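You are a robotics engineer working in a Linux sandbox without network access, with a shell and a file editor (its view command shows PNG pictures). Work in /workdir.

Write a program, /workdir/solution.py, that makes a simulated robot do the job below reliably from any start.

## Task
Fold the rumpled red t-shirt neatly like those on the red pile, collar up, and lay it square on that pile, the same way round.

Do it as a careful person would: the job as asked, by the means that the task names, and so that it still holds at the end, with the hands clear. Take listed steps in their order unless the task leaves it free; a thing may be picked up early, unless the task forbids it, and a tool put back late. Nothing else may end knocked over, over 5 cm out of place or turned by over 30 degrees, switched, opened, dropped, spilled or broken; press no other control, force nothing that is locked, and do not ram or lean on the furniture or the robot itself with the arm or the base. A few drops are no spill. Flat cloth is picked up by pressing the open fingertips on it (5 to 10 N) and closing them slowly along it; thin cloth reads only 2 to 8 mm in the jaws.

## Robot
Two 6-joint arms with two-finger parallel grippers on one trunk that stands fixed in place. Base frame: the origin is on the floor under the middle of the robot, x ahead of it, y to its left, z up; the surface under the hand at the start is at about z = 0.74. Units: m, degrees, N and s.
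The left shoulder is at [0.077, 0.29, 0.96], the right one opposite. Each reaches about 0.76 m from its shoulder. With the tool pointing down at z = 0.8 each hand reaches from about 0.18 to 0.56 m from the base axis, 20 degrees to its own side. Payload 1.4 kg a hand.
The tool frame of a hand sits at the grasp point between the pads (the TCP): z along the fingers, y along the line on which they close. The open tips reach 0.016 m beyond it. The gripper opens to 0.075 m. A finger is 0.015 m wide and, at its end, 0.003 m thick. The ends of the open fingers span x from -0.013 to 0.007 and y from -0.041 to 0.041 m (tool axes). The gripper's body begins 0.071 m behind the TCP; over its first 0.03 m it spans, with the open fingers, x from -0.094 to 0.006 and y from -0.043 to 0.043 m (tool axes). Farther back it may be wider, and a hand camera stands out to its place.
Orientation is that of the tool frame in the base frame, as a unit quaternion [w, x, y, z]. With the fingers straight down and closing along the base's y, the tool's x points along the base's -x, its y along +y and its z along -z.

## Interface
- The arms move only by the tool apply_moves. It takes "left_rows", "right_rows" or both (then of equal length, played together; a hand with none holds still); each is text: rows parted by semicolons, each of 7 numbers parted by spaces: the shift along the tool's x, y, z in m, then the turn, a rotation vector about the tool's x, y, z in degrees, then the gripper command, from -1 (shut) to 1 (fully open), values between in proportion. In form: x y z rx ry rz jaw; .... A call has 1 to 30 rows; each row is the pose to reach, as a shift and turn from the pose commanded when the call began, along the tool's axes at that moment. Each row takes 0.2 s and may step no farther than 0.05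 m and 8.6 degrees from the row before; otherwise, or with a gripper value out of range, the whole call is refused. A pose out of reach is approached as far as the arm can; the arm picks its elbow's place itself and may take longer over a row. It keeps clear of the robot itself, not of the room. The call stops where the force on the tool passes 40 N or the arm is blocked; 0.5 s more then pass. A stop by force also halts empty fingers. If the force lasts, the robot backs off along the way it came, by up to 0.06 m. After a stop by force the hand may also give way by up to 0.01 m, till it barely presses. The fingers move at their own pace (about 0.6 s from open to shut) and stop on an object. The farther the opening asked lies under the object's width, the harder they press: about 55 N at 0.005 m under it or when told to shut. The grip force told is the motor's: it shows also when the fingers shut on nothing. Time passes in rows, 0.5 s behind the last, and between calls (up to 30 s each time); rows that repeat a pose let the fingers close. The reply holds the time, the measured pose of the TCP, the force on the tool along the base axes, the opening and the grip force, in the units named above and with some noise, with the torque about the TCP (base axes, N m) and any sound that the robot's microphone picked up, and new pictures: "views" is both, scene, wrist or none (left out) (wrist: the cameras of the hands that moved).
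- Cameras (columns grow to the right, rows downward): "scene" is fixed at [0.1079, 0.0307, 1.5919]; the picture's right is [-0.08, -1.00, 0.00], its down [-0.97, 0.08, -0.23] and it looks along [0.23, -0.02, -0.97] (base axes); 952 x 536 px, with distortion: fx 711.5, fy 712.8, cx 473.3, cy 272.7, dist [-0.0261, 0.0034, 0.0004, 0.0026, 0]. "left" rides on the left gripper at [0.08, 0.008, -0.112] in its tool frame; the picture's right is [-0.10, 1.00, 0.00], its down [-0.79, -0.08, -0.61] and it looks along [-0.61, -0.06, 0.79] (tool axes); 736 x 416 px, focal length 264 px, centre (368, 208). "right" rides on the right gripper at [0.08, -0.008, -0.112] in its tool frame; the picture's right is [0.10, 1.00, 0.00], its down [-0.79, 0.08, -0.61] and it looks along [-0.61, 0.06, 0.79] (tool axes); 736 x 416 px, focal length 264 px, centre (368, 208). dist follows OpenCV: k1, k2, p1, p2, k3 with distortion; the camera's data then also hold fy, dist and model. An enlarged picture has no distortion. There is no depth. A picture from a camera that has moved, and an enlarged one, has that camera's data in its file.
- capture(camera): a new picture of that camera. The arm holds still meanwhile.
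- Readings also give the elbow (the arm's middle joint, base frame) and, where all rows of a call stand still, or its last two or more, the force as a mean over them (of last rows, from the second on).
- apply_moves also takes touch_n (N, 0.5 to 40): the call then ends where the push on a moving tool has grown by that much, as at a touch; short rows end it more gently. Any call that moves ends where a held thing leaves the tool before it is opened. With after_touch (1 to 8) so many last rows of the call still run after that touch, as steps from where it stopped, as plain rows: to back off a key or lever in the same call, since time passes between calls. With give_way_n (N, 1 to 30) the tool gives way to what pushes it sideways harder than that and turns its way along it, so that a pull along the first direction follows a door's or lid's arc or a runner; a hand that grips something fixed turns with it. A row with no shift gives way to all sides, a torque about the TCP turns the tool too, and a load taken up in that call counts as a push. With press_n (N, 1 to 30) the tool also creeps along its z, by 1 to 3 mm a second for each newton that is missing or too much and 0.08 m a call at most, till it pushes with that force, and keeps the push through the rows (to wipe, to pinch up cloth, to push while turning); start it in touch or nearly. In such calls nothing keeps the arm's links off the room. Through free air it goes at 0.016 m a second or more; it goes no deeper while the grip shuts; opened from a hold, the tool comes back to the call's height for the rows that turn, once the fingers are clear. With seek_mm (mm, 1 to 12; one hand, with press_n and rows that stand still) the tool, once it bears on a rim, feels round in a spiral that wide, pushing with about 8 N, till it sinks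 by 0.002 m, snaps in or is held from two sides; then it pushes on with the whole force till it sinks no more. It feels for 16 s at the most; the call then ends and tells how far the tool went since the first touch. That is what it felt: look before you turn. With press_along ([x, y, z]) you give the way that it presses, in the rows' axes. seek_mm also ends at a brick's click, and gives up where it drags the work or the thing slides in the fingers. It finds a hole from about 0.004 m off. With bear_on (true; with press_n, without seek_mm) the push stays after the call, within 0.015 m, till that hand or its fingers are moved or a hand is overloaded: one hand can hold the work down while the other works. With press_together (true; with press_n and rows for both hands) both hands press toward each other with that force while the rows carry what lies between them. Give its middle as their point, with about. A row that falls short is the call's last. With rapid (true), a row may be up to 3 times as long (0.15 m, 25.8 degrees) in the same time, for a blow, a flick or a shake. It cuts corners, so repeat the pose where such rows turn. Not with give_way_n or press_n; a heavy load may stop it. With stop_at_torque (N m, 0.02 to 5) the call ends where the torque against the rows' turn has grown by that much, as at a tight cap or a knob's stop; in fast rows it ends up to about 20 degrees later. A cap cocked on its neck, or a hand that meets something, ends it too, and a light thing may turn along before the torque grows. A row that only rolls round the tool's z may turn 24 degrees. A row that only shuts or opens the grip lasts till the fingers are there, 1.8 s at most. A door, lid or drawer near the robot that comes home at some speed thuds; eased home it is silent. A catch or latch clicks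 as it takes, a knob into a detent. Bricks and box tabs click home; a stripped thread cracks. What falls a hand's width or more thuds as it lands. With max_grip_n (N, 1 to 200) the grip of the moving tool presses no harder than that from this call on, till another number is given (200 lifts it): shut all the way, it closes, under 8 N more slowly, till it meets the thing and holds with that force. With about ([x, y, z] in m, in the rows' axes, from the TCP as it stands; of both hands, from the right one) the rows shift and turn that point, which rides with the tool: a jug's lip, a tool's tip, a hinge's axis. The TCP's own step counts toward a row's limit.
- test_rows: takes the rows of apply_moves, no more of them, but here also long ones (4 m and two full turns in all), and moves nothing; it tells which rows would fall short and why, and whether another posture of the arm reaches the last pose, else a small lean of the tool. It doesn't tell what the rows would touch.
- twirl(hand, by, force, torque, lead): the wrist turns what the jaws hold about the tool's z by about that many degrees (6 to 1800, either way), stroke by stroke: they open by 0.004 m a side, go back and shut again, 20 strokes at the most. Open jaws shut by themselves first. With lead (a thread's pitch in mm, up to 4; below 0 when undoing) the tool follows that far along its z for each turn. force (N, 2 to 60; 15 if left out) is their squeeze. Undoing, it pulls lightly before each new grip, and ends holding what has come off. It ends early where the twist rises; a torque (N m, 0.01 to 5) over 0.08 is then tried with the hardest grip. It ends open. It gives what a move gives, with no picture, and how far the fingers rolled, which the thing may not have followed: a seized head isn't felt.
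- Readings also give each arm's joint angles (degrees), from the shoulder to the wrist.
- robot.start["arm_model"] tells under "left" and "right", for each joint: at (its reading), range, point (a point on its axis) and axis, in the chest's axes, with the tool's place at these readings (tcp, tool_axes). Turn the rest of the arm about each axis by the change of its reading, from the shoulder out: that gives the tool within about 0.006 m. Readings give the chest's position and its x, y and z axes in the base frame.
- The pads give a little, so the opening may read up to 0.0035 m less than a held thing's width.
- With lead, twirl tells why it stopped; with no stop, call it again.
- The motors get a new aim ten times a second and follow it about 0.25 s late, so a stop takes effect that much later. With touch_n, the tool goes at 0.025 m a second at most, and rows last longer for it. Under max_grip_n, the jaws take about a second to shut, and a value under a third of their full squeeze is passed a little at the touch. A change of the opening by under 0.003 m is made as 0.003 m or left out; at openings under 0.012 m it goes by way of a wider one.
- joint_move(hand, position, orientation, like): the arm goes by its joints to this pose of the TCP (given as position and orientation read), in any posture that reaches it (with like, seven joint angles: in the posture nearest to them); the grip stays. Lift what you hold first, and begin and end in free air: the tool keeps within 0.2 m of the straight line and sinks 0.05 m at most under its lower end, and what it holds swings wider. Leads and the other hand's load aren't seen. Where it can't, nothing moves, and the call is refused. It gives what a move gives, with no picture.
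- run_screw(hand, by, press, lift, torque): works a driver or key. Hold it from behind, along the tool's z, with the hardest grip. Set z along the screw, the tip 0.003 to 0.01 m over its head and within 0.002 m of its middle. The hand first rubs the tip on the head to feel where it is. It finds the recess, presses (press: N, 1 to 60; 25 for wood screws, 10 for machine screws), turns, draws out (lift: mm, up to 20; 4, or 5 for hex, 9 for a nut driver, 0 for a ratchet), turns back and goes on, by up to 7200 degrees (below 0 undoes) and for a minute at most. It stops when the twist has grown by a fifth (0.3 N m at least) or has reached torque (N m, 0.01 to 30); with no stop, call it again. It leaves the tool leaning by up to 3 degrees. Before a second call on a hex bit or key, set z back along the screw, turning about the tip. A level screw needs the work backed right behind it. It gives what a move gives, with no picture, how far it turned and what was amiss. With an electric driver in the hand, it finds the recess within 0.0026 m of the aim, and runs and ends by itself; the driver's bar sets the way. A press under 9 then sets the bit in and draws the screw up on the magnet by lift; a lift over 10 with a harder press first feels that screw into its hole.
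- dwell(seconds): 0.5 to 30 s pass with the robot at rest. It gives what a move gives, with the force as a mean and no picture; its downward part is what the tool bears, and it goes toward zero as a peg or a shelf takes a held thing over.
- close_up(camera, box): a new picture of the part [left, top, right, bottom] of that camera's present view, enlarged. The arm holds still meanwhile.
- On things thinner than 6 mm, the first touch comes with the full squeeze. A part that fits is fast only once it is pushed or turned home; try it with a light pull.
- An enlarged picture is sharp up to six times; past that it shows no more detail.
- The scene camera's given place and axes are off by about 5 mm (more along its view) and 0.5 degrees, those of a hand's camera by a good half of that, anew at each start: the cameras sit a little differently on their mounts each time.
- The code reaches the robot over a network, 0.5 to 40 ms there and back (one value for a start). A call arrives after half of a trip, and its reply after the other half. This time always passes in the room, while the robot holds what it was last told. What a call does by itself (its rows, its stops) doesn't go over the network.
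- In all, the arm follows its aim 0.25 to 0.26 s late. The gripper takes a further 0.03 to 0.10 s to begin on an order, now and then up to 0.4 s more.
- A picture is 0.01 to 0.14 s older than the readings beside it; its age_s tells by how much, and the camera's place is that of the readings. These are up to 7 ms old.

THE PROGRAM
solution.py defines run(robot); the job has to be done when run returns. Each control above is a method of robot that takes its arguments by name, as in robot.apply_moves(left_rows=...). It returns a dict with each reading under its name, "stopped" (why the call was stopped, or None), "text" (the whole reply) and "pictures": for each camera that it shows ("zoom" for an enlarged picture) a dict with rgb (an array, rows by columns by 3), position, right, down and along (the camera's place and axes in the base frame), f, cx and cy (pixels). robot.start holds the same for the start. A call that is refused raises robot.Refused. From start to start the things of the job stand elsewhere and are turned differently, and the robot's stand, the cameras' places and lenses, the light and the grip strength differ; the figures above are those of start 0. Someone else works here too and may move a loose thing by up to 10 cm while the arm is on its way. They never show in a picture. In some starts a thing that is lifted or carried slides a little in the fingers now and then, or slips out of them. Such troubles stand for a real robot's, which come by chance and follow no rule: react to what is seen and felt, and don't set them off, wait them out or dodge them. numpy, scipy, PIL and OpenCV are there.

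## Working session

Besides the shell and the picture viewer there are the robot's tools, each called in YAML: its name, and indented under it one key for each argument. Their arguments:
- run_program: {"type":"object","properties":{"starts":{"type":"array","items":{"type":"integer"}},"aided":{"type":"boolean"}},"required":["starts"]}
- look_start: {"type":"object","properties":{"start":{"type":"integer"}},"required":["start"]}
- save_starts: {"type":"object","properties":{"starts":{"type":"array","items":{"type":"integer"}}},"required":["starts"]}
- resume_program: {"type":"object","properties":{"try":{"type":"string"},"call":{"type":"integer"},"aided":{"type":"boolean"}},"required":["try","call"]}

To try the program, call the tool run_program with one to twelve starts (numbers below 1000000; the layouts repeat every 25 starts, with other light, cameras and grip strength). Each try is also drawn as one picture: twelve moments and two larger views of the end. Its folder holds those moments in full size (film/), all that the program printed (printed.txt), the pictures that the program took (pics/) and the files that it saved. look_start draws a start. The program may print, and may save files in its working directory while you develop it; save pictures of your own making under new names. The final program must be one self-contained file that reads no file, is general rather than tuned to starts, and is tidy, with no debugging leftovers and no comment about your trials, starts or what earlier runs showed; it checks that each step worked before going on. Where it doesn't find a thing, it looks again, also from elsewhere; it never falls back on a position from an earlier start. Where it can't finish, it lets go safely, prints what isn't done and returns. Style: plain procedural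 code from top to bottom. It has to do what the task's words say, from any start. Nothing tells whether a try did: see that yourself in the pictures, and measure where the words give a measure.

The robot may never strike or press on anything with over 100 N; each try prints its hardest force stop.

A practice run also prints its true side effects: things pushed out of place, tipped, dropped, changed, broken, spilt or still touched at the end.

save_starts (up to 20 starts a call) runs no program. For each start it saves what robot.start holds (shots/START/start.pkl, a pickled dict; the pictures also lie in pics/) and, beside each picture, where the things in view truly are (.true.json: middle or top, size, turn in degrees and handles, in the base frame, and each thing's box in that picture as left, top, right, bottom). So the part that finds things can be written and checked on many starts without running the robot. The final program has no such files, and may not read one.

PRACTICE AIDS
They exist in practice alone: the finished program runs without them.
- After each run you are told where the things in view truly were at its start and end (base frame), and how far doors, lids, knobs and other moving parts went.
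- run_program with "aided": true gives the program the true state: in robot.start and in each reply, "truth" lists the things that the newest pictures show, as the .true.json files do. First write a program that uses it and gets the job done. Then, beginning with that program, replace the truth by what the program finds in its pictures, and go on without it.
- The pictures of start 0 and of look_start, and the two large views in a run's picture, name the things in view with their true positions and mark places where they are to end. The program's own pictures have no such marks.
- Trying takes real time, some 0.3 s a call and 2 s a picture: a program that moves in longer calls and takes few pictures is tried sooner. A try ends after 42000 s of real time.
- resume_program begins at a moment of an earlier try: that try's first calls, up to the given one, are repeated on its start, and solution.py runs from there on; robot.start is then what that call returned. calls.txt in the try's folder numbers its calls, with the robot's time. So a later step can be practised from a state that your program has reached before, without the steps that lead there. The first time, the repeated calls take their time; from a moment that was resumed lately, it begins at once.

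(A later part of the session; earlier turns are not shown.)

```bash
cd /workdir && cat src/e_find* src/f_plan*
```

```text
# ---------------------------------------------------------------- the pile and the table

def find_print(chart, garment):
    """The frame of the boat on a garment, at its hull and headed for the collar, and how much of it shows."""
    hulls = patches(garment & (chart == BLUE), 0.0003)
    if not hulls:
        return None, 0
    hull = GRID[hulls[0]]
    white = GRID[garment & (chart == OTHER)] - hull.mean(0)
    white = white[length(white) < 0.09]
    if len(white) < 150:
        return None, 0
    up = np.linalg.eigh(np.cov(hull.T))[1][:, 0]
    up *= np.sign(up @ white.mean(0))
    return np.r_[hull.mean(0), heading(up)], (len(hull) + len(white)) * CELL**2 / PRINT_AREA


def find_pile(picture):
    """The frame of the pile's top shirt as a picture shows it, or None."""
    chart = chart_of(picture, PILE_HEIGHT)
    near = length(GRID - state["pile"][:2]) < 0.22 if "pile" in state else True
    for patch in patches((chart >= PALE) & near, 0.012):
        boat, shown = find_print(chart, patch)
        if shown > 0.75 and area(patch) < 0.055:
            return np.r_[out_of(boat, [HULL_TO_MIDDLE, 0]), boat[2]]
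    return None


def follow_pile(scene):
    """Notes where the pile is now, if the scene picture shows it."""
    pile = find_pile(scene)
    if pile is not None and length((pile - state["pile"]) / [1, 1, 200]) < 0.14:
        state["pile"] = pile


def feel_for_pile():
    """Looks at the pile's print from just above it, and gives its middle as the hands reckon places."""
    pile = state["pile"]
    middle = pile[:2] + state["offset"]
    for _ in range(3):
        wish = np.r_[middle - 0.035 * way(pile[2]), TABLE + PILE_HEIGHT + 0.045, pile[2], 0, 0, 0]
        travel(stance({"right": wish})[0])
        chart = chart_of(take_picture("right"), PILE_HEIGHT)
        hulls = patches((chart == BLUE) & (length(GRID - middle + HULL_TO_MIDDLE * way(pile[2])) < 0.1), 0.0002)
        if not hulls:
            break
        guess, middle = middle, GRID[hulls[0]].mean(0) + HULL_TO_MIDDLE * way(pile[2])
        dbg("pile felt", guess, middle, area(hulls[0]), (chart[grown(hulls[0], 2)] == UNSEEN).any())  # dbg
        if not (chart[grown(hulls[0], 2)] == UNSEEN).any():
            break
    return middle


def search_pile(scene):
    """Looks with the hands' cameras at places beside the shirt that the scene camera misses."""
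    chart = chart_of(scene)
    cloth = patches(chart >= PALE, 0.012)
    centre = GRID[cloth[0] if cloth else chart != UNSEEN].mean(0)
    places = [centre + reach * way(angle) for angle, reach in ((-90, 0.3), (0, 0), (-45, 0.3), (90, 0.3), (45, 0.3))]
    for place in sorted(places, key=lambda p: (chart[length(GRID - p) < 0.16] != UNSEEN).all()):
        hand = "left" if place[1] > 0.1 else "right"
        travel({hand: overlook(hand, np.r_[place, bearing(hand, place)], np.array([0.26, 0.3]))})
        pile = find_pile(take_picture(hand))
        dbg("search", place, pile)  # dbg
        if pile is not None:
            return pile
        park()
    return None


def find_table(scene, guess):
    """Fits the table's outline, which is brighter than what surrounds it, near a guess."""
    bright = np.log(cv2.GaussianBlur(scene["rgb"].astype(np.float32), (0, 0), 1.5)[..., :2].mean(-1) + 20)
    chart = chart_of(scene, 0)
    usable = shrunk((chart != UNSEEN) & (chart != RED), 6) & ((GRID[..., 0] > 0.235) | (np.abs(GRID[..., 1]) > 0.52))
    slopes = np.stack(np.gradient(from_above(scene, bright, 0)), -1)
    usable &= length(slopes) > 0.008
    places, slopes = GRID[usable], slopes[usable] / np.maximum(length(slopes[usable]), 0.03)[:, None]
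    shifts = np.arange(-0.14, 0.14, 0.004)
    found = []
    for angle in guess[2] + np.arange(-9, 9.1, 0.5):
        frame = np.r_[guess[:2], angle]
        at, rise = into(frame, places), slopes @ way([angle, angle + 90]).T
        score, shift = 0, np.zeros(2)
        for axis in (0, 1):
            votes = -60 * np.abs(shifts[1:] - 0.002)
            for side in (1, -1):
                weights = np.maximum(-side * rise[:, axis] - np.abs(rise[:, 1 - axis]), 0)
                weights *= np.abs(at[:, 1 - axis]) < TABLE_SIZE[1 - axis] / 2
                counts = np.histogram(at[:, axis] - side * TABLE_SIZE[axis] / 2, shifts, weights=weights)[0]
                votes = votes + np.convolve(counts, [0.25, 0.5, 0.25], "same")
            score, shift[axis] = score + votes.max(), shifts[votes.argmax()] + 0.002
        found.append((score, np.r_[out_of(frame, shift), angle]))
    return max(found, key=lambda f: f[0])[1]


def survey():
    """Finds the pile and the table that it lies on."""
    park()
    scene = take_picture("scene")
    pile = seen_from_above = find_pile(scene)
    if pile is None:
        pile = search_pile(scene)
    if pile is None:
        return False
    state["pile"] = pile
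    state["table"] = find_table(scene, np.r_[out_of(pile, PILE_TO_TABLE_MIDDLE), pile[2]])
    if seen_from_above is None:
        pile[2] = state["table"][2]
        pile[:2] = feel_for_pile()
        state["table"] = find_table(scene, np.r_[out_of(pile, PILE_TO_TABLE_MIDDLE), pile[2]])
    in_view = from_above(scene, np.ones(scene["kinds"].shape, np.uint8), 0)
    state["in view"] = CELL * (cv2.distanceTransform(in_view, cv2.DIST_L2, 3) - cv2.distanceTransform(1 - in_view, cv2.DIST_L2, 3))
    dbg("pile", pile, "table", state["table"], into(state["table"], pile[:2]))  # dbg
    return True


# ---------------------------------------------------------------- the shirt

def chart_beside_pile(picture):
    """A chart of the table in which the pile, and what it hides, counts as unseen."""
    chart, eye = chart_of(picture), picture["position"]
    for height in (0, PILE_HEIGHT):
        on_sight_line = GRID + (eye[:2] - GRID) * height / (eye[2] - TABLE)
        chart[inside(state["pile"], FOLDED_SIZE, on_sight_line) > -0.012] = UNSEEN
    return chart


def look():
    """Charts the shirt with the arms out of the way. A hand's camera adds what the scene camera misses."""
    park()
    scene = take_picture("scene")
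    if not state["covered"]:
        follow_pile(scene)
    chart = chart_beside_pile(scene)
    on_table = inside(state["table"], TABLE_SIZE, GRID)
    for looks in range(3):
        found = patches(grown(shrunk((chart >= BLUE) & (on_table > -0.02), 1), 1) & grown(chart >= PALE, 8), 0.012)
        hidden = (chart == UNSEEN) & (on_table > 0.01) & (inside(state["pile"], FOLDED_SIZE, GRID) < -0.05)
        missing = GRID[hidden & grown(found[0], 2)] if found else GRID[shrunk(hidden, 25) & (GRID[..., 0] > 0.2)]
        if len(missing) < 50 or looks == 2:
            break
        place = missing[length(missing - missing[0]) < 0.35].mean(0)
        hand = "left" if place[1] > 0 else "right"
        travel({hand: overlook(hand, np.r_[place, bearing(hand, place)], np.array([0.22, 0.22]))})
        picture = take_picture(hand)
        error, fit = register(hand, picture, chart)
        dbg("filled in", hand, place, error[:3], np.degrees(error[3:]).round(1), round(fit, 2))  # dbg
        chart = np.where(chart == UNSEEN, chart_beside_pile(corrected(picture, measured(hand)[:3], error)), chart)
    keep("look", chart=chart, mask=found[0] if found else None)  # dbg
    return describe(chart, found[0]) if found else None


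def section(places, axis, at):
    """Where places begin and end along the line on which the coordinate of that axis has this value."""
    on_line = places[np.abs(places[:, axis] - at) < 0.003, 1 - axis]
    return np.array([on_line.min() - 0.001, on_line.max() + 0.001]) if len(on_line) else np.zeros(2)


def describe(chart, mask):
    """The shirt's outline and pale parts. Where its front shows, also its frame: the hull, the way to the neck."""
    pale = [GRID[patch] for patch in patches(grown(shrunk(mask & (chart == PALE), 2), 2), 0.0002)]
    shirt = {"chart": chart, "mask": mask, "points": GRID[mask], "pale": pale, "frame": None, "neck": None}
    boat, shown = find_print(chart, mask)
    if shown < 0.45:
        return shirt
    necks = [part for part in pale if length(into(boat, part.mean(0)) - [0.16, 0]) < 0.05 and len(part) < 1000]
    if necks:
        shirt["neck"] = necks[0].mean(0)
        shirt["pale"] = [part for part in pale if part is not necks[0]]
    return dict(shirt, frame=boat)


def straightened(shirt, stations):
    """A frame along the middle of the shirt's outline at these distances ahead of the hull, and the shirt in it."""
    frame = shirt["frame"]
    for _ in range(2):
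        places = into(frame, shirt["points"])
        slope, aside = np.polyfit(stations, [section(places, 0, at).mean() for at in stations], 1)
        frame = np.r_[out_of(frame, [0, aside]), frame[2] + np.degrees(np.arctan(slope))]
    return frame, into(frame, shirt["points"])


# ---------------------------------------------------------------- where to lay the shirt

def lack(room, scale=0.012):
    """A cost that is small where there is room to spare and grows fast where it is lacking."""
    return (1.5 * np.logaddexp(0, -room / scale)) ** 2


def reach_cost(hand, points, height=0.0, yaw=None):
    """How hard it is to get the fingertips to places. With a yaw, they are to pinch there."""
    radius = length(points - BASE[hand][:2])
    cost = lack(radius - 0.14 - 0.15 * height) + lack(points[..., 0] - 0.205)
    if yaw is None:
        return cost + lack(0.755 - np.hypot(radius, TABLE + height - BASE[hand][2])) + lack(from_wall(points) - 0.005)
    askew = np.abs(wrap(yaw - bearing(hand, points), 180))
    cost += np.min([(turn / 25) ** 2 + lack(0.535 + 0.125 * np.cos(np.radians(askew - turn)) - radius) for turn in (0, 15, 30, 45)], 0)
    cost += lack(-inside(state["pile"], FOLDED_SIZE, points) - 0.035) + lack(inside(state["table"], TABLE_SIZE, points) - 0.015)
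    return cost + lack(from_wall(points) - 0.07 - 0.05 * np.abs(np.sin(np.radians(yaw - state["table"][2]))))


def pair_cost(left, right, height=0.0, yaw=None):
    """The same for both hands, each of which has to stay on its own side of the other's arm."""
    cost, crossed = 0, True
    for hand, own, other in (("left", left, right), ("right", right, left)):
        along, between = unit(own - BASE[hand][:2]), other - own
        aside = SIDE[hand] * (along[..., 1] * between[..., 0] - along[..., 0] * between[..., 1])
        beyond = np.maximum((along * between).sum(-1), 0)
        cost = cost + reach_cost(hand, own, height, yaw) + lack(np.hypot(aside, beyond) - np.minimum(0.15, 0.7 * length(between)))
        crossed = crossed & (aside < 0)
    return cost + 100 * crossed


def frame_between(points):
    """The frame midway between the hands' places that has the left one to its left."""
    return np.r_[(points["left"][:2] + points["right"][:2]) / 2, wrap(heading(points["left"] - points["right"]) - 90)]


def berth():
    """Where the pile has to lie for the left hand to reach its far edge: where it is, or farther to the left."""
    pile, shifts = state["pile"], np.arange(0, 0.26, 0.01)
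    corners = out_of(pile, np.c_[np.full(len(shifts), ONTO_PILE[0][0]), shifts + 0.05])
    radii = length(corners - BASE["left"][:2])
    return np.r_[out_of(pile, [0, shifts[np.argmin(np.abs(radii - 0.74))] * (radii[0] > 0.783)]), pile[2]]


def plan(start, lay, side, next_grips, upper="left"):
    """The frame in which to end a lay, so that the shirt lies free, in view and in reach for one of the next grips."""
    frames = np.mgrid[0.21:0.74:0.015, -0.36:0.5:0.02, -97.5:98:7.5].reshape(3, -1).T
    frames = frames[inside(state["table"], TABLE_SIZE, frames[:, :2]) > 0]
    ahead, aside = side * way(frames[:, 2]), way(frames[:, 2] + 90)
    turn = np.abs(wrap(frames[:, 2] - start[2]))
    cost = (turn / 90) ** 2 + lack(100 - turn, 8)
    for toward, height, _ in (lay["path"][0], max(lay["path"][1:]), lay["path"][-1]):
        middle = frames[:, :2] + toward * ahead
        cost += pair_cost(middle + lay["span"] / 2 * aside, middle - lay["span"] / 2 * aside, height)
    frames, ahead, aside, cost = (values[cost < cost.min() + 25] for values in (frames, ahead, aside, cost))
    places = [frames[:, :2] + toward * ahead + left * aside for toward, left in lay["covers"]]
    middle = np.mean(places, 0)
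    cost += (length(middle - state["table"][:2]) / 0.25) ** 2
    pile = state["pile"]
    if lay is TO_AND_FRO:
        pile = berth()
        askew = np.abs(wrap(frames[:, 2] + 90 * SIDE[upper] - pile[2]))
        cost += (askew / 40) ** 2 + lack(100 - askew, 5)
    for place in places:
        on_pile = np.maximum(*inside(pile, FOLDED_SIZE, np.array([place, (place + middle) / 2])))
        cost += np.minimum(lack(-on_pile - 0.015), 5 if lay in (BY_CORNERS, BY_CUFFS) else 60)
        cost += lack(from_wall(place) - 0.01)
        cost += 0.3 * lack(inside(state["table"], TABLE_SIZE, place)) + 0.03 * lack(value_at(state["in view"], place), 0.03)
    choices = []
    for grips in next_grips:
        left, right = (frames[:, :2] + toward * ahead + left * aside for toward, left in grips[:2])
        choices.append(1.5 * pair_cost(left, right, 0, frames[:, 2] + side * grips[2]))
    cost += np.min(choices, 0) if choices else 0
    dbg("plan", start, "->", frames[cost.argmin()], "side", side, "cost", cost.min().round(1))  # dbg
    return frames[cost.argmin()]


def assign(pairs, yaw=None):
    """Of pairs of places, the easiest to pinch, shared out among the hands, and its cost."""
    choices = [dict(zip(HANDS, pair[::order])) for pair in pairs for order in (1, -1)]
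    costs = [pair_cost(c["left"], c["right"], 0, frame_between(c)[2] if yaw is None else yaw) for c in choices]
    return choices[int(np.argmin(costs))], min(costs)


# ---------------------------------------------------------------- taking the shirt up and laying it down

def grip_stance(points, yaw, opening, later, give=20, inward=(0, 0), floor=0):
    """Pinching poses at the places, each hand that way round which also suits the later (frame, height, span)s."""
    middle = np.mean(list(points.values()), 0)
    leans = {hand: lean * unit(middle - points[hand]) for hand, lean in zip(points, inward)}
    found = []
    for flips in np.ndindex(*[2] * len(points)):
        yaws = {hand: yaw + 180 * flip for hand, flip in zip(points, flips)}
        goals, strain = stance({h: pose_at(points[h], floor, yaws[h], opening, leans[h]) for h in points}, level=True, give=give)
        cost = strain
        for frame, height, span in later if strain < 80 else ():
            twists = {hand: yaws[hand] - frame_between(points)[2] for hand in HANDS}
            cost += 0.5 * min(stance(side_by_side(frame, height, span, twists), give=give)[1], 60)
        found.append((cost + 100 * (strain >= 80), strain, goals))
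    _, strain, goals = min(found, key=lambda f: f[0])
    dbg("stance", {h: g[3:6].round() for h, g in goals.items()}, [(round(float(f[0])), round(float(f[1]))) for f in found])  # dbg
    return goals if strain < 50 else None


def aim(chart, points, goals):
    """Hovers over the goals and corrects them by the hands' own pictures. Fails if the shirt has been moved."""
    hovers = {hand: pose_at(points[hand], 0.06, goal[3], goal[6]) for hand, goal in goals.items()}
    if len(hovers) == 2:
        across = points["left"] - points["right"]
        for hand in HANDS:
            hovers[hand][:2] += SIDE[hand] * max(0.11 - length(across) / 2, 0) * unit(across)
    if not travel(stance(hovers)[0]):
        return False
    offsets = {}
    for hand in goals:
        picture = take_picture(hand)
        error, fit = register(hand, picture, chart)
        keep("aim", hand=hand, picture=picture, chart=chart, point=points[hand])  # dbg
        dbg("register", hand, "offset", -error[:3], np.degrees(error[3:]).round(1), "fit", round(fit, 2))  # dbg
        if fit > 0.55 and length(error[:2] + state["offset"]) < 0.05:
            offsets[hand] = -error[:2]
    state["misfits"] = 0 if offsets else state["misfits"] + 1
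    if offsets:
        state["offset"] = state["offset"] + np.clip(np.mean(list(offsets.values()), 0) - state["offset"], -state["doubt"], state["doubt"])
        state["doubt"] = max(0.7 * state["doubt"], 0.006)
    for hand, goal in goals.items():
        goal[:2] = points[hand] + offsets.get(hand, state["offset"]) - 0.00015 * goal[4:6]
    return state["misfits"] != 1


def gather(goals, middle, thickness):
    """Pinches till the jaws hold that thickness of cloth. After a miss, a hand tries nearer to the cloth's middle."""
    hands = list(goals)
    move(raised(goals, 0.05))
    for tries_left in (2, 1, 0):
        for hand, height in pinch(goals, 16 if thickness > TWO_LAYERS else 10).items():
            state["sag"][hand] = np.clip(1.4 * (height - 0.004), -0.01, 0.014) if height < 0.025 else 0
        move(raised(goals, 0.025, 0))
        goals = {h: goals[h] for h in goals if not holds(h) or state["reply"][h + "_width"] < thickness}
        if not goals or not tries_left:
            break
        for hand, goal in goals.items():
            goal[:2] += 0.007 * (not holds(hand)) * unit(middle - goal[:2])
            goal[6] = min(goal[6] + 0.01, 0.06)
        move(raised(goals, 0.012, 0), raised(goals, 0.018, 0.03), raised(goals, 0.026))
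    return all(map(holds, hands))


def grasp(shirt, points, goals, thickness=EMPTY_JAWS):
    """Takes the shirt at the places, and tells whether the hands hold it."""
    if goals is None or not (aim(shirt["chart"], points, goals) or any(map(holds, HANDS))):
        return False
    return gather(goals, shirt["points"].mean(0), thickness)


def side_by_side(frame, height, span, twists, rise=0.0):
    """Wished poses for hands that hold cloth on either side of a frame, the left one higher by the rise.

    Each hand goes higher by as much as it was found to sag when it last touched the table.
    """
    wishes = {}
    for hand, side in SIDE.items():
        wishes[hand] = pose_at(out_of(frame, [0, side * span / 2]), height + side * rise / 2, frame[2] + twists[hand])
        wishes[hand][2] += state["sag"][hand]
    return wishes


def ahead_of(frame, by):
    return np.r_[out_of(frame, [by, 0]), frame[2]]


def hold():
    """The frame between the hands, their distance and their yaws in that frame."""
    frame = frame_between(present()) - np.r_[state["offset"], 0]
    return frame, length((state["left"] - state["right"])[:2]), {hand: state[hand][3] - frame[2] for hand in HANDS}


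def along(path, end, side, span, twists, upper="left"):
    """The legs of a move along a lay's path."""
    return stances(side_by_side(ahead_of(end, side * toward), height, span, twists, SIDE[upper] * rise) for toward, height, rise in path)


def hang_and_lay(lay, end, side, upper="left"):
    """Lifts the shirt till it hangs taut between the hands, and draws it onto the table along the lay's path.

    Gives the hands' distance and yaws, if both still hold it.
    """
    start, span, twists = hold()
    toward, height, rise = lay["path"][0]
    top = ahead_of(end, side * toward)
    span = max(span, 0.335) if lay is BY_CORNERS else span + 0.01 * (lay is TO_AND_FRO)
    halfway = start + np.r_[(top - start)[:2], wrap(top[2] - start[2])] / 2
    wishes = [side_by_side(halfway, 0.58 * height, span, twists), side_by_side(top, height, span, twists, SIDE[upper] * rise)]
    if move(*stances(wishes)) and all(map(holds, HANDS)):
        span = tauten(lay["span"] + 0.01 * (lay is not BY_CORNERS))
    if lay is TO_AND_FRO and state["strips"] == 0:  # dbg
        A = [(-0.015, 0.345, 0), (0.163, 0.15, 0.03), (0.143, 0.138, 0.03), (0.035, 0.045, 0), (0, 0.018, 0)]  # dbg
        for name, path, step in (("A", A, 0.04), ("B", lay["path"], 0.04), ("C", A, 0.02)):  # dbg
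            legs = along(path, end, side, span, twists, upper); legs[1]["step"] = step; move(*legs[:1] * 3, *legs)  # dbg
            dbg("LAY", name); held_widths(end, side)  # dbg
            move(*along([(0.06, 0.17, 0), (-0.02, 0.34, 0)], end, side, span, twists, upper))  # dbg
    legs = along(lay["path"], end, side, span, twists, upper)
    legs[:0] = legs[:1] * 3
    if state["left"][2] < TABLE + 0.1:
        move(raised(present(), TABLE + 0.015 - state["left"][2]))
        return None
    if any(map(holds, HANDS)) and not move(*legs) and any(map(holds, HANDS)) and state["left"][2] > TABLE + 0.1:
        move(*legs)
    return (span, twists) if all(map(holds, HANDS)) else None


def held_widths(end, side):
    """How wide the strip is at the left and at the right hand, which still hold its edge."""
    chart = chart_beside_pile(take_picture("scene"))
    stations, across = np.arange(-0.16, 0.161, 0.01), np.arange(-0.06, 0.26, CELL)
    kinds = value_at(chart, out_of(end, np.dstack(np.meshgrid(side * across, stations))))
    lines = []
    for order in (1, -1):
        first = np.argmax(kinds[:, ::order] == RED, 1)
        edge = across[::order][first]
        seen = (first > 3) & (kinds[:, ::order][np.arange(len(first)), first - 3] == OTHER) & (order * (0.07 - edge) > 0.04)
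        if np.count_nonzero(seen) < 5:
            return np.full(2, STRIP_WIDTH)
        slope = theilslopes(edge[seen], stations[seen])[0] * (np.ptp(stations[seen]) > 0.13)
        lines.append(np.median(edge[seen] - slope * stations[seen]) + slope * np.array([0.18, -0.18]))
        dbg("   edge", stations[seen][[0, -1]], lines[-1])  # dbg
    dbg("held widths", lines[1] - lines[0] + CELL)  # dbg
    keep("held", end=end, side=side, scene=state["last"])  # dbg
    return lines[1] - lines[0] + CELL


def true_up_strip(end, side, grip, upper):
    """Lifts the strip's upper layer and lays it down again till the width is right. It grows by half of the hands' shift."""
    back = TO_AND_FRO["path"][-3:]
    for _ in range(2):
        excess = held_widths(end, side) - STRIP_WIDTH
        if np.abs(excess).max() < 0.008:
            break
        shifts = side * np.clip(1.7 * excess, -0.05, 0.05)
        move(*along(back[-2::-1], end, side, *grip, upper))
        end = ahead_of(end, shifts.mean()) - [0, 0, np.degrees((shifts[0] - shifts[1]) / grip[0])]
        move(*along(back, end, side, *grip, upper))


def relay(shirt, points, yaw, opening, lay, side, next_grips, upper="left"):
    """Takes the shirt up at two places and lays it down anew. Tells whether the hands could get to them."""
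    end = plan(frame_between(points), lay, side, next_grips, upper)
    later = [(ahead_of(end, side * toward), height, lay["span"]) for toward, height, _ in (lay["path"][0], lay["path"][-1])]
    goals = grip_stance(points, yaw, opening, later)
    if grasp(shirt, points, goals, TWO_LAYERS if lay is TO_AND_FRO else HEM_LAYERS if lay is BY_HEM else EMPTY_JAWS):
        grip = hang_and_lay(lay, end, side, upper)
        if grip and lay is TO_AND_FRO:
            true_up_strip(end, side, grip, upper)
    let_go()
    return goals is not None


def trailing_side(points, shirt):
    """On which side of the line between the hands most of the shirt lies: 1 beyond it, -1 before it."""
    return 1 if into(frame_between(points), shirt["points"].mean(0))[0] > 0 else -1
```

```bash
cd /workdir && cat src/g_steps*
```

```text
# ---------------------------------------------------------------- opening the shirt

def cuff_of(shirt, sleeve):
    """Where to pinch a sleeve: a little within its outermost corner."""
    corner = sleeve[np.argmax(length(sleeve - shirt["points"].mean(0)))]
    return corner + 0.033 * unit(unit(sleeve.mean(0) - corner) + unit(shirt["points"].mean(0) - corner))


def rim_of(shirt, angle):
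    """Where to pinch the shirt's outermost part in a direction."""
    corner = shirt["points"][np.argmax(shirt["points"] @ way(angle))]
    return corner + 0.021 * unit(shirt["points"][length(shirt["points"] - corner) < 0.05].mean(0) - corner)


def open_heap(shirt):
    """Draws aside the cloth that covers a peeping cuff, takes that cuff as well, and spreads the shirt by the two."""
    if area(shirt["mask"]) > 0.05 or not shirt["pale"] or len(shirt["pale"][0]) > 900:
        return False
    peeping = shirt["pale"][0].mean(0)
    outward = heading(peeping - shirt["points"].mean(0))
    cover = rim_of(shirt, outward + 42)
    dbg("OPEN HEAP", outward, cover)  # dbg
    if grasp(shirt, {"right": cover}, grip_stance({"right": cover}, outward + 67, 0.03, ())):
        angles = outward + np.arange(100, 161, 10)
        ends = cover + 0.19 * way(angles)
        end = ends[np.argmin(reach_cost("right", ends, 0.1) + lack(ends[:, 0] - 0.25) + np.arange(len(ends)) * 0.15)]
        yaw = state["right"][3]
        move(raised(present(["right"]), 0.058), stance({"right": pose_at(end, 0.103, yaw - 40)})[0])
        chart = chart_beside_pile(take_picture("scene"))
        found = patches((chart >= PALE) & (length(GRID - peeping) < 0.25), 0.008)
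        shirt = describe(chart, found[0]) if found else None
        keep("look", chart=chart, mask=found[0] if found else None)  # dbg
        if holds("right") and shirt and shirt["pale"]:
            cuff = cuff_of(shirt, shirt["pale"][0])
            if grasp(shirt, {"left": cuff}, grip_stance({"left": cuff}, outward + 12, 0.03, ())):
                hang_and_lay(BY_CORNERS, plan(hold()[0], BY_CORNERS, 1, [((0, 0.18), (0.3, -0.01), 55)]), 1)
    let_go()
    return True


def spread_by_cuffs(shirt):
    """Hangs the shirt by both cuffs and lays it down with its front up."""
    if shirt["frame"] is None:
        return False
    sleeves = [[part for part in shirt["pale"] if 400 < len(part) < 4000
                and length(into(shirt["frame"], part.mean(0)) - [0.07, 0.17 * side]) < 0.1] for side in (1, -1)]
    if not all(sleeves):
        return False
    cuffs = [cuff_of(shirt, parts[0]) for parts in sleeves]
    points, cost = assign([cuffs])
    dbg("CUFFS", points, cost)  # dbg
    if cost > 30:
        return False
    side = -1 if points["left"] is cuffs[0] else 1
    for hand, point in points.items():
        point -= max(length(point + state["offset"] - BASE[hand][:2]) - 0.645, 0) * way(bearing(hand, point))
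    yaw = frame_between(points)[2]
    return relay(shirt, points, yaw - 0.4 * np.clip(yaw, -60, 60), 0.035, BY_CUFFS, side, [((0.27, 0.14), (0.27, -0.14), 0)])


def smooth_by_hem(shirt):
    """Hangs the shirt by the corners of its hem, which lays it down flat."""
    if shirt["frame"] is None:
        return False
    frame, places = straightened(shirt, np.arange(-0.17, -0.02, 0.02))
    if not all(0.26 < np.ptp(section(places, 0, at)) < 0.35 for at in (-0.18, -0.12, -0.06)):
        return False
    corners = []
    for side in (1, -1):
        at = section(places, 1, side * 0.12)[0] + 0.021
        corners.append(out_of(frame, [at, side * (max(side * section(places, 0, at)) - 0.014)]))
    points, cost = assign([corners])
    dbg("HEM", points, cost)  # dbg
    if cost > 30 or length(corners[0] - corners[1]) < 0.21:
        return False
    lines = [((0.37, side * 0.08), (0, side * 0.085))[::order] + (0,) for side in (1, -1) for order in (1, -1)]
    return relay(shirt, points, frame[2], 0.045, BY_HEM, trailing_side(points, shirt), lines)


def shake_out(shirt):
    """Hangs a shirt of no known shape by two far-apart places of its rim, and turns it over if its back is up."""
    rim = [rim_of(shirt, angle + 7 * state["round"]) for angle in range(0, 360, 20)]
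    pairs = [(a, b) for i, a in enumerate(rim) for b in rim[:i]]
    points = min((assign([pair]) for pair in pairs), key=lambda c: c[1] - 60 * min(length(c[0]["left"] - c[0]["right"]), 0.4))[0]
    back_up = sum(map(len, shirt["pale"])) > 0.55 * len(shirt["points"])
    dbg("SHAKE", points, back_up)  # dbg
    return relay(shirt, points, frame_between(points)[2], 0.03, BY_CUFFS, trailing_side(points, shirt) * (-1 if back_up else 1), [])


# ---------------------------------------------------------------- folding it

def fold_line(places, neck, side):
    """Where to pinch shoulder and hem on one side of the shirt, if that side lies open all along."""
    rims = np.array([max(side * section(places, 0, at)) - side * neck[1] for at in (0.13, -0.03, -0.09, -0.15, -0.21)])
    shoulder, hem = neck[1] + side * (STRIP_WIDTH / 2 + np.array([0.003, rims[-1] - HALF_BODY + 0.003]))
    line = np.array([(section(places, 1, shoulder)[1] - 0.017, shoulder), (section(places, 1, hem)[0] + 0.022, hem)])
    dbg("line?", side, rims, line.ravel())  # dbg
    return line if np.abs(rims[1:] - HALF_BODY).max() < 0.035 and rims[0] > 0.12 and line[0, 0] - line[1, 0] > 0.34 else None


def fold_sides(shirt):
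    """Hangs a shirt that lies at its full length from one fold line and lays it to and fro, which turns both sides under."""
    if shirt["neck"] is None:
        return False
    frame, places = straightened(shirt, np.arange(-0.19, -0.02, 0.02))
    neck = into(frame, shirt["neck"])
    dbg("flat?", neck, np.array([np.ptp(section(places, 0, at)) for at in (-0.2, -0.14, -0.08, -0.03)]))  # dbg
    if neck[0] < 0.14 or abs(neck[1]) > 0.05 or any(abs(into(frame, part.mean(0))[1]) < 0.06 for part in shirt["pale"] if len(part) > 600):
        return False
    choices = []
    for side in (1, -1):
        line = fold_line(places, neck, side)
        if line is not None:
            choices.append(assign([out_of(frame, line)], frame[2]))
    for points, cost in sorted(choices, key=lambda choice: choice[1]):
        dbg("SIDES", frame, points, cost)  # dbg
        upper = max(HANDS, key=lambda hand: into(frame, points[hand])[0])
        side = trailing_side(points, shirt)
        grips = [((0.018, 0), (0.14, 0))[::side * SIDE[upper]] + (0,)]
        if cost < 35 and relay(shirt, points, frame[2], 0.038, TO_AND_FRO, side, grips, upper):
            state["strips"] += 1
            return True
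    return False


def as_strip(shirt, leeway):
    """The frame in the middle of the last fold, and the width there, if the shirt lies as a neat strip."""
    if shirt["neck"] is None:
        return None
    frame, places = straightened(shirt, np.arange(-0.2, 0.13, 0.02))
    widths = np.array([np.ptp(section(places, 0, at)) for at in np.arange(-0.22, 0.15, 0.03)])
    ends, neck = section(places, 1, 0), into(frame, shirt["neck"])
    dbg("strip?", frame, shirt["frame"], "widths", widths, "ends", ends, "neck", neck, [len(p) for p in shirt["pale"]])  # dbg
    if max(np.abs(widths - V("width")).max(), 1.3 * abs(neck[1])) > leeway or np.ptp(ends) < 0.395:
        return None
    at = ends[1] - V("upper")
    return np.r_[out_of(frame, [at, section(places, 0, at).mean()]), frame[2]], np.ptp(section(places, 0, at))


def undouble(shirt):
    """Hangs a folded shirt by its collar and lays it down at its full length."""
    if shirt["neck"] is None:
        return False
    frame = np.r_[shirt["neck"], heading(shirt["neck"] - shirt["frame"][:2])]
    places = into(frame, shirt["points"])
    if np.ptp(places[:, 1]) > 0.3:
        return False
    points, cost = assign([[out_of(frame, [section(places, 1, at)[1] - 0.013, at]) for at in (-0.058, 0.058)]])
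    dbg("UNDOUBLE", points, cost)  # dbg
    lines = [((0.39, side * 0.08), (0.01, side * 0.08))[::order] + (0,) for side in (1, -1) for order in (1, -1)]
    return cost < 30 and relay(shirt, points, frame[2] + 90, 0.03, BY_COLLAR, trailing_side(points, shirt), lines)


# ---------------------------------------------------------------- laying it on the pile

def slide_pile(goal):
    """Pushes the pile sideways to the goal, with both fingertips against its lowest shirt."""
    pile = state["pile"]
    shift = into(pile, goal[:2])[1]
    if abs(shift) < 0.025:
        return True
    side = np.sign(shift)
    edge = -side * (FOLDED_SIZE[1] / 2 + 0.006) - 0.007
    push = pile[2] + 90 * side
    poses = [{"right": np.r_[out_of(pile, [0.008, edge + at]) + state["offset"], TABLE + height, wrap(push + 180), (28 if side < 0 else 8) * way(push), 0.075]}
             for at, height in ((-0.035 * side, 0.09), (-0.03 * side, 0.015), (shift, 0.015), (shift - 0.04 * side, 0.03))]
    dbg("SLIDE", pile, shift)  # dbg
    travel(poses[0])
    del state["pile"]
    move(poses[1], dict(poses[2], step=0.015), poses[2])
    went = into(pile, measured("right")[:2] - state["offset"])[1] - edge
    state["pile"] = np.r_[out_of(pile, [0, side * max(side * went, 0)]), pile[2]]
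    park(poses[3:])
    follow_pile(take_picture("scene"))
    dbg("slid", state["pile"], into(goal, state["pile"][:2]))  # dbg
    return abs(into(goal, state["pile"][:2])[1]) < 0.04


def within_reach(frame, height, span):
    """The frame, drawn back by up to 0.04 m till both hands reach."""
    for back in np.arange(0, 0.041, 0.004):
        radii = [length(out_of(frame, [-back, SIDE[hand] * span / 2]) + state["offset"] - BASE[hand][:2]) for hand in HANDS]
        if np.hypot(max(radii), TABLE + height - BASE["left"][2]) < 0.776:
            break
    return ahead_of(frame, -back)


def over_pile(target, span, skew=0):
    """The (frame, height, span)s of the lay onto the pile, whose frame as the hands reckon is the target."""
    pile = target - np.r_[state["offset"], 0]
    return [(within_reach(ahead_of(pile, ahead) + [0, 0, skew], height, span), height, span) for ahead, height in ONTO_PILE]


def front_marks(chart, frame):
    """Where the neck lies in a frame about the chest, how far aside the tip of the sails, and the neck's tilt."""
    necks = patches((chart == PALE) & (length(GRID - out_of(frame, [0.08, 0])) < 0.075), 0.0003)
    if not necks or (chart[grown(necks[0], 2)] == UNSEEN).any():
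        return None
    neck = into(frame, GRID[necks[0]])
    white = into(frame, GRID[(chart == OTHER) & (length(GRID - out_of(frame, neck.mean(0) - [0.078, 0])) < 0.045)])
    tip = white[white[:, 0] > white[:, 0].max() - 0.015] if len(white) > 10 else neck
    return np.r_[neck.mean(0), tip[:, 1].mean(), wrap(heading(np.linalg.eigh(np.cov(neck.T))[1][:, 0]), 180)]


def across_strip(fold, width):
    """The places and poses for pinching the strip on its last fold, so that the jaws catch the turned-under sides too."""
    span = width - 2 * V("inset")
    points = {hand: out_of(fold, [0, SIDE[hand] * span / 2]) for hand in HANDS}
    return points, grip_stance(points, fold[2] + 90, 0.075, over_pile(berth(), span)[::4], 6, (30, 10))


def carrying(path, twists, leans):
    """The legs of a move through (frame, height, span)s on which the hands keep their yaws and leans toward the cloth."""
    all_wishes = [side_by_side(frame, height, span, twists) for frame, height, span in path]
    for wishes, (frame, _, _) in zip(all_wishes, path):
        for hand in HANDS:
            wishes[hand][4:6] = out_of(np.r_[0, 0, frame[2]], leans[hand])
    return stances(all_wishes, 6)


def carry_to_pile(shirt, points, goals, target):
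    """Lifts the strip across its middle, so that it hangs doubled, and lays it on the pile, collar first."""
    dbg("ONTO PILE", frame_between(points), target)  # dbg
    wanted = front_marks(shirt["chart"], ahead_of(frame_between(points), 0.115))
    if not grasp(shirt, points, goals, FOUR_LAYERS):
        return False
    start, _, twists = hold()
    span = length((measured("left") - measured("right"))[:2]) + 0.004
    leans = {hand: into(np.r_[0, 0, start[2]], state[hand][4:6]) + [20, 0] for hand in HANDS}
    lift = [(start, 0.03, span), (start, 0.25, span), ((start + ahead_of(target, ONTO_PILE[0][0])) / 2, 0.28, span)]
    legs = carrying(lift + over_pile(target, span), twists, leans)
    if not (move(*legs[1:4]) and all(map(holds, HANDS))):
        if any(map(holds, HANDS)):
            move(*legs[2::-1])
        return False
    legs, skew = legs[3:], 0
    for tries_left in (2, 1, 0):
        move(*legs)
        marks = front_marks(chart_of(take_picture("scene"), PILE_HEIGHT + 0.012), state["pile"])
        keep("laid", scene=state["last"], pile=state["pile"], left=take_picture("left"), right=take_picture("right"))  # dbg
        dbg("marks", marks, "wanted", wanted)  # dbg
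        if marks is None or wanted is None or not tries_left or not all(map(holds, HANDS)):
            break
        miss = np.array([marks[0] - 0.08, (marks - wanted)[1:3].mean(), marks[3] - wanted[3]])
        if (np.abs(miss) < [0.008, 0.007, 5]).all() and tries_left < 2:
            break
        move(*legs[::-1])
        target, skew = np.r_[out_of(target, -np.clip(miss[:2], -0.03, 0.03)), target[2]], skew - np.clip(miss[2], -15, 15)
        legs = carrying(over_pile(target, span, skew), {hand: twists[hand] - skew for hand in HANDS}, leans)
    return True


def outline_on_pile(picture, frame, height):
    """What a picture shows around the pile, and the places in the pile's frame that cloth covers there."""
    chart = chart_of(picture, height)
    found = patches((chart >= PALE) & (inside(frame, FOLDED_SIZE, GRID) > -0.06 + 0.04 * (height < PILE_HEIGHT)), 0.01)
    return chart, found[0] if found else inside(frame, FOLDED_SIZE, GRID) > -0.1


def judge(before, after):
    """Compares pictures of the pile without and with the shirt.

    Gives the worst miss of size or place, and where the shirt's fold lies in the pile's frame.
    """
    frame = find_pile(before)
    frame = state["pile"] if frame is None else frame
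    bare = into(frame, GRID[outline_on_pile(before, frame, PILE_HEIGHT - 0.008)[1]])
    middle, scale = (bare.min(0) + bare.max(0)) / 2, np.clip(FOLDED_SIZE / np.ptp(bare, axis=0), 0.9, 1.1)
    chart, mask = outline_on_pile(after, frame, PILE_HEIGHT + 0.009)
    places, kinds = (into(frame, GRID[mask]) - middle) * scale, chart[mask]
    low, high = places.min(0), places.max(0)
    fold = np.array([low[0], section(places, 0, low[0] + 0.04).mean()])
    neck = places[(kinds == PALE) & (length(places - [0.08, 0]) < 0.055)]
    hull = places[kinds == BLUE]
    if len(neck) < 60 or len(hull) < 60:
        return 1.0, fold
    sides = np.median([section(places, 0, at) for at in np.arange(-0.08, 0.08, 0.01)], 0)
    sticks_out = max(sides[0] - low[1], high[1] - sides[1])
    misses = np.abs(np.r_[high - low - FOLDED_SIZE, low + FOLDED_SIZE / 2, high - FOLDED_SIZE / 2, 1.4 * sticks_out,
                          neck.mean(0) - [0.08, 0], 0.8 * (np.median(hull, 0) + [0.07, 0])])
    dbg("JUDGE size", (high - low) * 1000, "low", low * 1000, "high", high * 1000, "out", round(sticks_out * 1000), "neck", neck.mean(0) * 1000, "hull", np.median(hull, 0) * 1000, "miss", round(misses.max() * 1000))  # dbg
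    return misses.max(), fold


def lay_on_pile(shirt, points, goals):
    """Brings the pile within reach and the strip onto it. Gives by how much the result misses, if it got there."""
    slide_pile(berth())
    post = {"right": overlook("right", state["pile"], FOLDED_SIZE + 0.06)}
    travel(post)
    before = take_picture("right")
    target = np.r_[(feel_for_pile() + state["pile"][:2] + state["offset"] / 2) / 2, state["pile"][2] - 1]
    state["covered"] = carry_to_pile(shirt, points, goals, target)
    let_go()
    if not state["covered"]:
        return None
    state["extra"]["zoom"] = zoom(out_of(state["pile"], [(a, b) for a in (-0.14, 0.14) for b in (-0.13, 0.13)]))  # dbg
    travel(post)
    after = take_picture("right")
    keep("final", before=before, after=after, **state.pop("extra"))  # dbg
    miss, fold = judge(before, after)
    state["fold"] = np.r_[out_of(target, np.clip(fold, [-0.12, -0.03], [-0.1, 0.03])), target[2]]
    return miss


def take_off_pile():
    """Takes the folded shirt by its fold and lays it on the table again."""
    fold = state["fold"] - np.r_[state["offset"], 0]
    points = {hand: out_of(fold, [0.028, SIDE[hand] * 0.055]) for hand in HANDS}
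    dbg("TAKE OFF", fold)  # dbg
    end = plan(frame_between(points), BY_FOLD, 1, [((0.2, 0.06), (0.2, -0.06), 90)])
    goals = grip_stance(points, fold[2] + 90, 0.05, [(end, 0.02, 0.11)], inward=(30, 10), floor=PILE_HEIGHT)
    if goals and travel(stance(raised(goals, 0.06))[0]) and gather(goals, out_of(fold, [0.2, 0]), TWO_LAYERS):
        hang_and_lay(BY_FOLD, end, 1)
        state["covered"] = False
    let_go()
    return not state["covered"]


# ---------------------------------------------------------------- the whole job

def fold_and_stack():
    """Works on the shirt till it lies neatly on the pile. Gives what is left undone, or None."""
    lays = 0
    for state["round"] in range(6):
        shirt = look() or look()
        if time.time() - T0 > 9000: return "time"  # dbg
        if shirt is None:
            return "the shirt was not found on the table"
        strip = as_strip(shirt, 0.04)
        points, goals = across_strip(*strip) if strip else (None, None)
        if goals is None:
            for step in (fold_sides, smooth_by_hem, undouble, spread_by_cuffs, open_heap, shake_out):
                if step(shirt):
                    break
            continue
        state["extra"] = {"strip zoom": zoom(shirt["points"]), "fold": strip[0]}  # dbg
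        miss = lay_on_pile(shirt, points, goals)
        if miss is None:
            continue
        lays, state["strips"] = lays + 1, 0
        if lays <= V("redo"): miss = 1  # dbg
        if miss <= TOLERANCE:
            return None
        if lays == 1 or not (take_off_pile() or take_off_pile()):
            return "the shirt is on the pile, but does not lie neatly"
    return "the shirt is not folded and lies on the table"


def run(robot):
    state.clear()
    state.update({"robot": robot, "reply": robot.start, "offset": np.zeros(2), "doubt": 0.015, "misfits": 0, "mounts": {},
                  "sag": dict.fromkeys(HANDS, 0), "strips": 0, "covered": False})
    for hand in HANDS:
        state[hand] = measured(hand)
        picture, axes = robot.start["pictures"][hand], tool_axes(state[hand])[0]
        state["mounts"][hand] = (picture["position"] - state[hand][:3]) @ axes, camera_axes(picture) @ axes, picture["f"]
    if not survey():
        print("Not done: the pile of folded shirts was not found.")
        return
    home = state["pile"]
    slides = length(berth() - home) > 0
    undone = fold_and_stack()
    if slides and not (slide_pile(home) or slide_pile(home)):
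        print("Not done: the pile is not back in its place.")
    park()
    print(f"Not done: {undone}." if undone else "Done: the shirt lies folded on the pile.")
def zoom(points):  # dbg
    c, r, _ = project(state["scene"], np.c_[points, np.full(len(points), 0.77)])  # dbg
    box = [int(max(c.min() - 10, 0)), int(max(r.min() - 10, 0)), int(min(c.max() + 10, 951)), int(min(r.max() + 10, 535))]  # dbg
    if box[2] - box[0] > 60 and box[3] - box[1] > 60: return dict(state["robot"].close_up(camera="scene", box=box)["pictures"]["zoom"])  # dbg
```

```bash
cd /workdir && ls dev runs | tail -80 && cat dev/ed.py dev/build.sh dev/mocks.sh
```

```text
008_start50
008_start75
009_start0
009_start25
009_start50
009_start75
010_start0
010_start25
010_start50
010_start75
011_start0
011_start25
011_start50
011_start75
012_start50
013_start50
014_start50
015_start0
015_start25
015_start50
015_start75
016_start25
017_start50
018_start50
019_start50
020_start50
021_start50
022_start100
022_start125
022_start150
022_start175
023_start100
024_start100
025_start100
026_start100
027_start100
028_start100
029_start100
030_start100
031_start100
032_start100
033_start100
034_start100
035_start100
036_start100
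037_start100
038_start100
039_start100
040_start201
040_start204
040_start205
040_start211
040_start212
040_start215
041_start100
042_start100
043_start300
043_start302
043_start309
043_start401
043_start405
043_start411
043_start504
043_start512
043_start513
043_start608
043_start615
043_start621
044_start700
044_start808
044_start809
044_start813
044_start901
044_start905
045_start1000
045_start1001
045_start1005
045_start911
045_start913
045_start915
def sub(f,*pairs):
    import glob
    f=glob.glob(f'/workdir/src/{f}_*.py')[0]; s=open(f).read()
    for a,b in zip(pairs[::2],pairs[1::2]):
        assert s.count(a)==1,(f,s.count(a),a); s=s.replace(a,b)
    open(f,'w').write(s)
def fn(name,text):
    "replace function"
    import glob,re
    for f in glob.glob('/workdir/src/?_*.py'):
        s=open(f).read(); m=re.search(rf'^def {name}\(.*?(?=\n+^\S|\n*\Z)',s,re.S|re.M)
        if m:
            open(f,'w').write(s[:m.start()]+text.strip('\n')+s[m.end():] if text else s[:m.start()]+s[m.end():].lstrip('\n')); return
    raise KeyError(name)
#!/bin/bash
cd /workdir; cat src/?_*.py > solution.py
#!/bin/bash
cd /workdir; dev/build.sh; (python3 dev/mock.py $1 > /tmp/o1 2>&1 & python3 dev/mock.py $2 >/tmp/o2 2>&1; wait); cat /tmp/o1 /tmp/o2 | sed 's/array//g; s/  */ /g' | grep -v -E "${3:-XXX}"
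```

```bash
cd /workdir && python3 dev/lv.py '045_*' 6 1 && echo ok
```

```text
ok
```

View /workdir/pics/a.png

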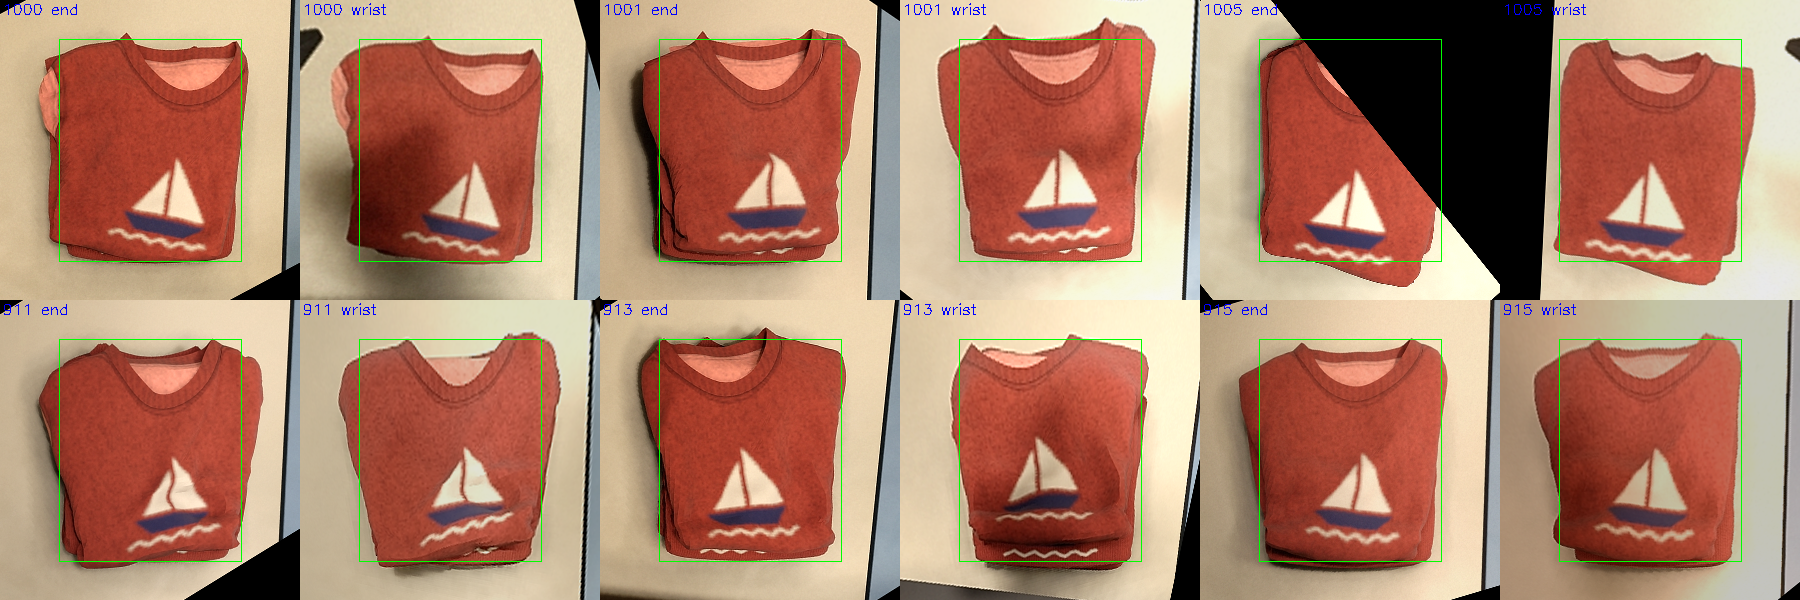

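```bash
cd /workdir && ls dev
```

```text
__pycache__
build.sh
cal.py
dry.py
ed.py
exp_head.py
f
fin.py
hv.py
jv.py
l.sh
land.py
last.py
last.sh
lib.py
lv.py
mock.py
mocks.sh
motion.py
pin.py
sheet.py
sv.py
touch.py
u.py
x.sh
z.py
```

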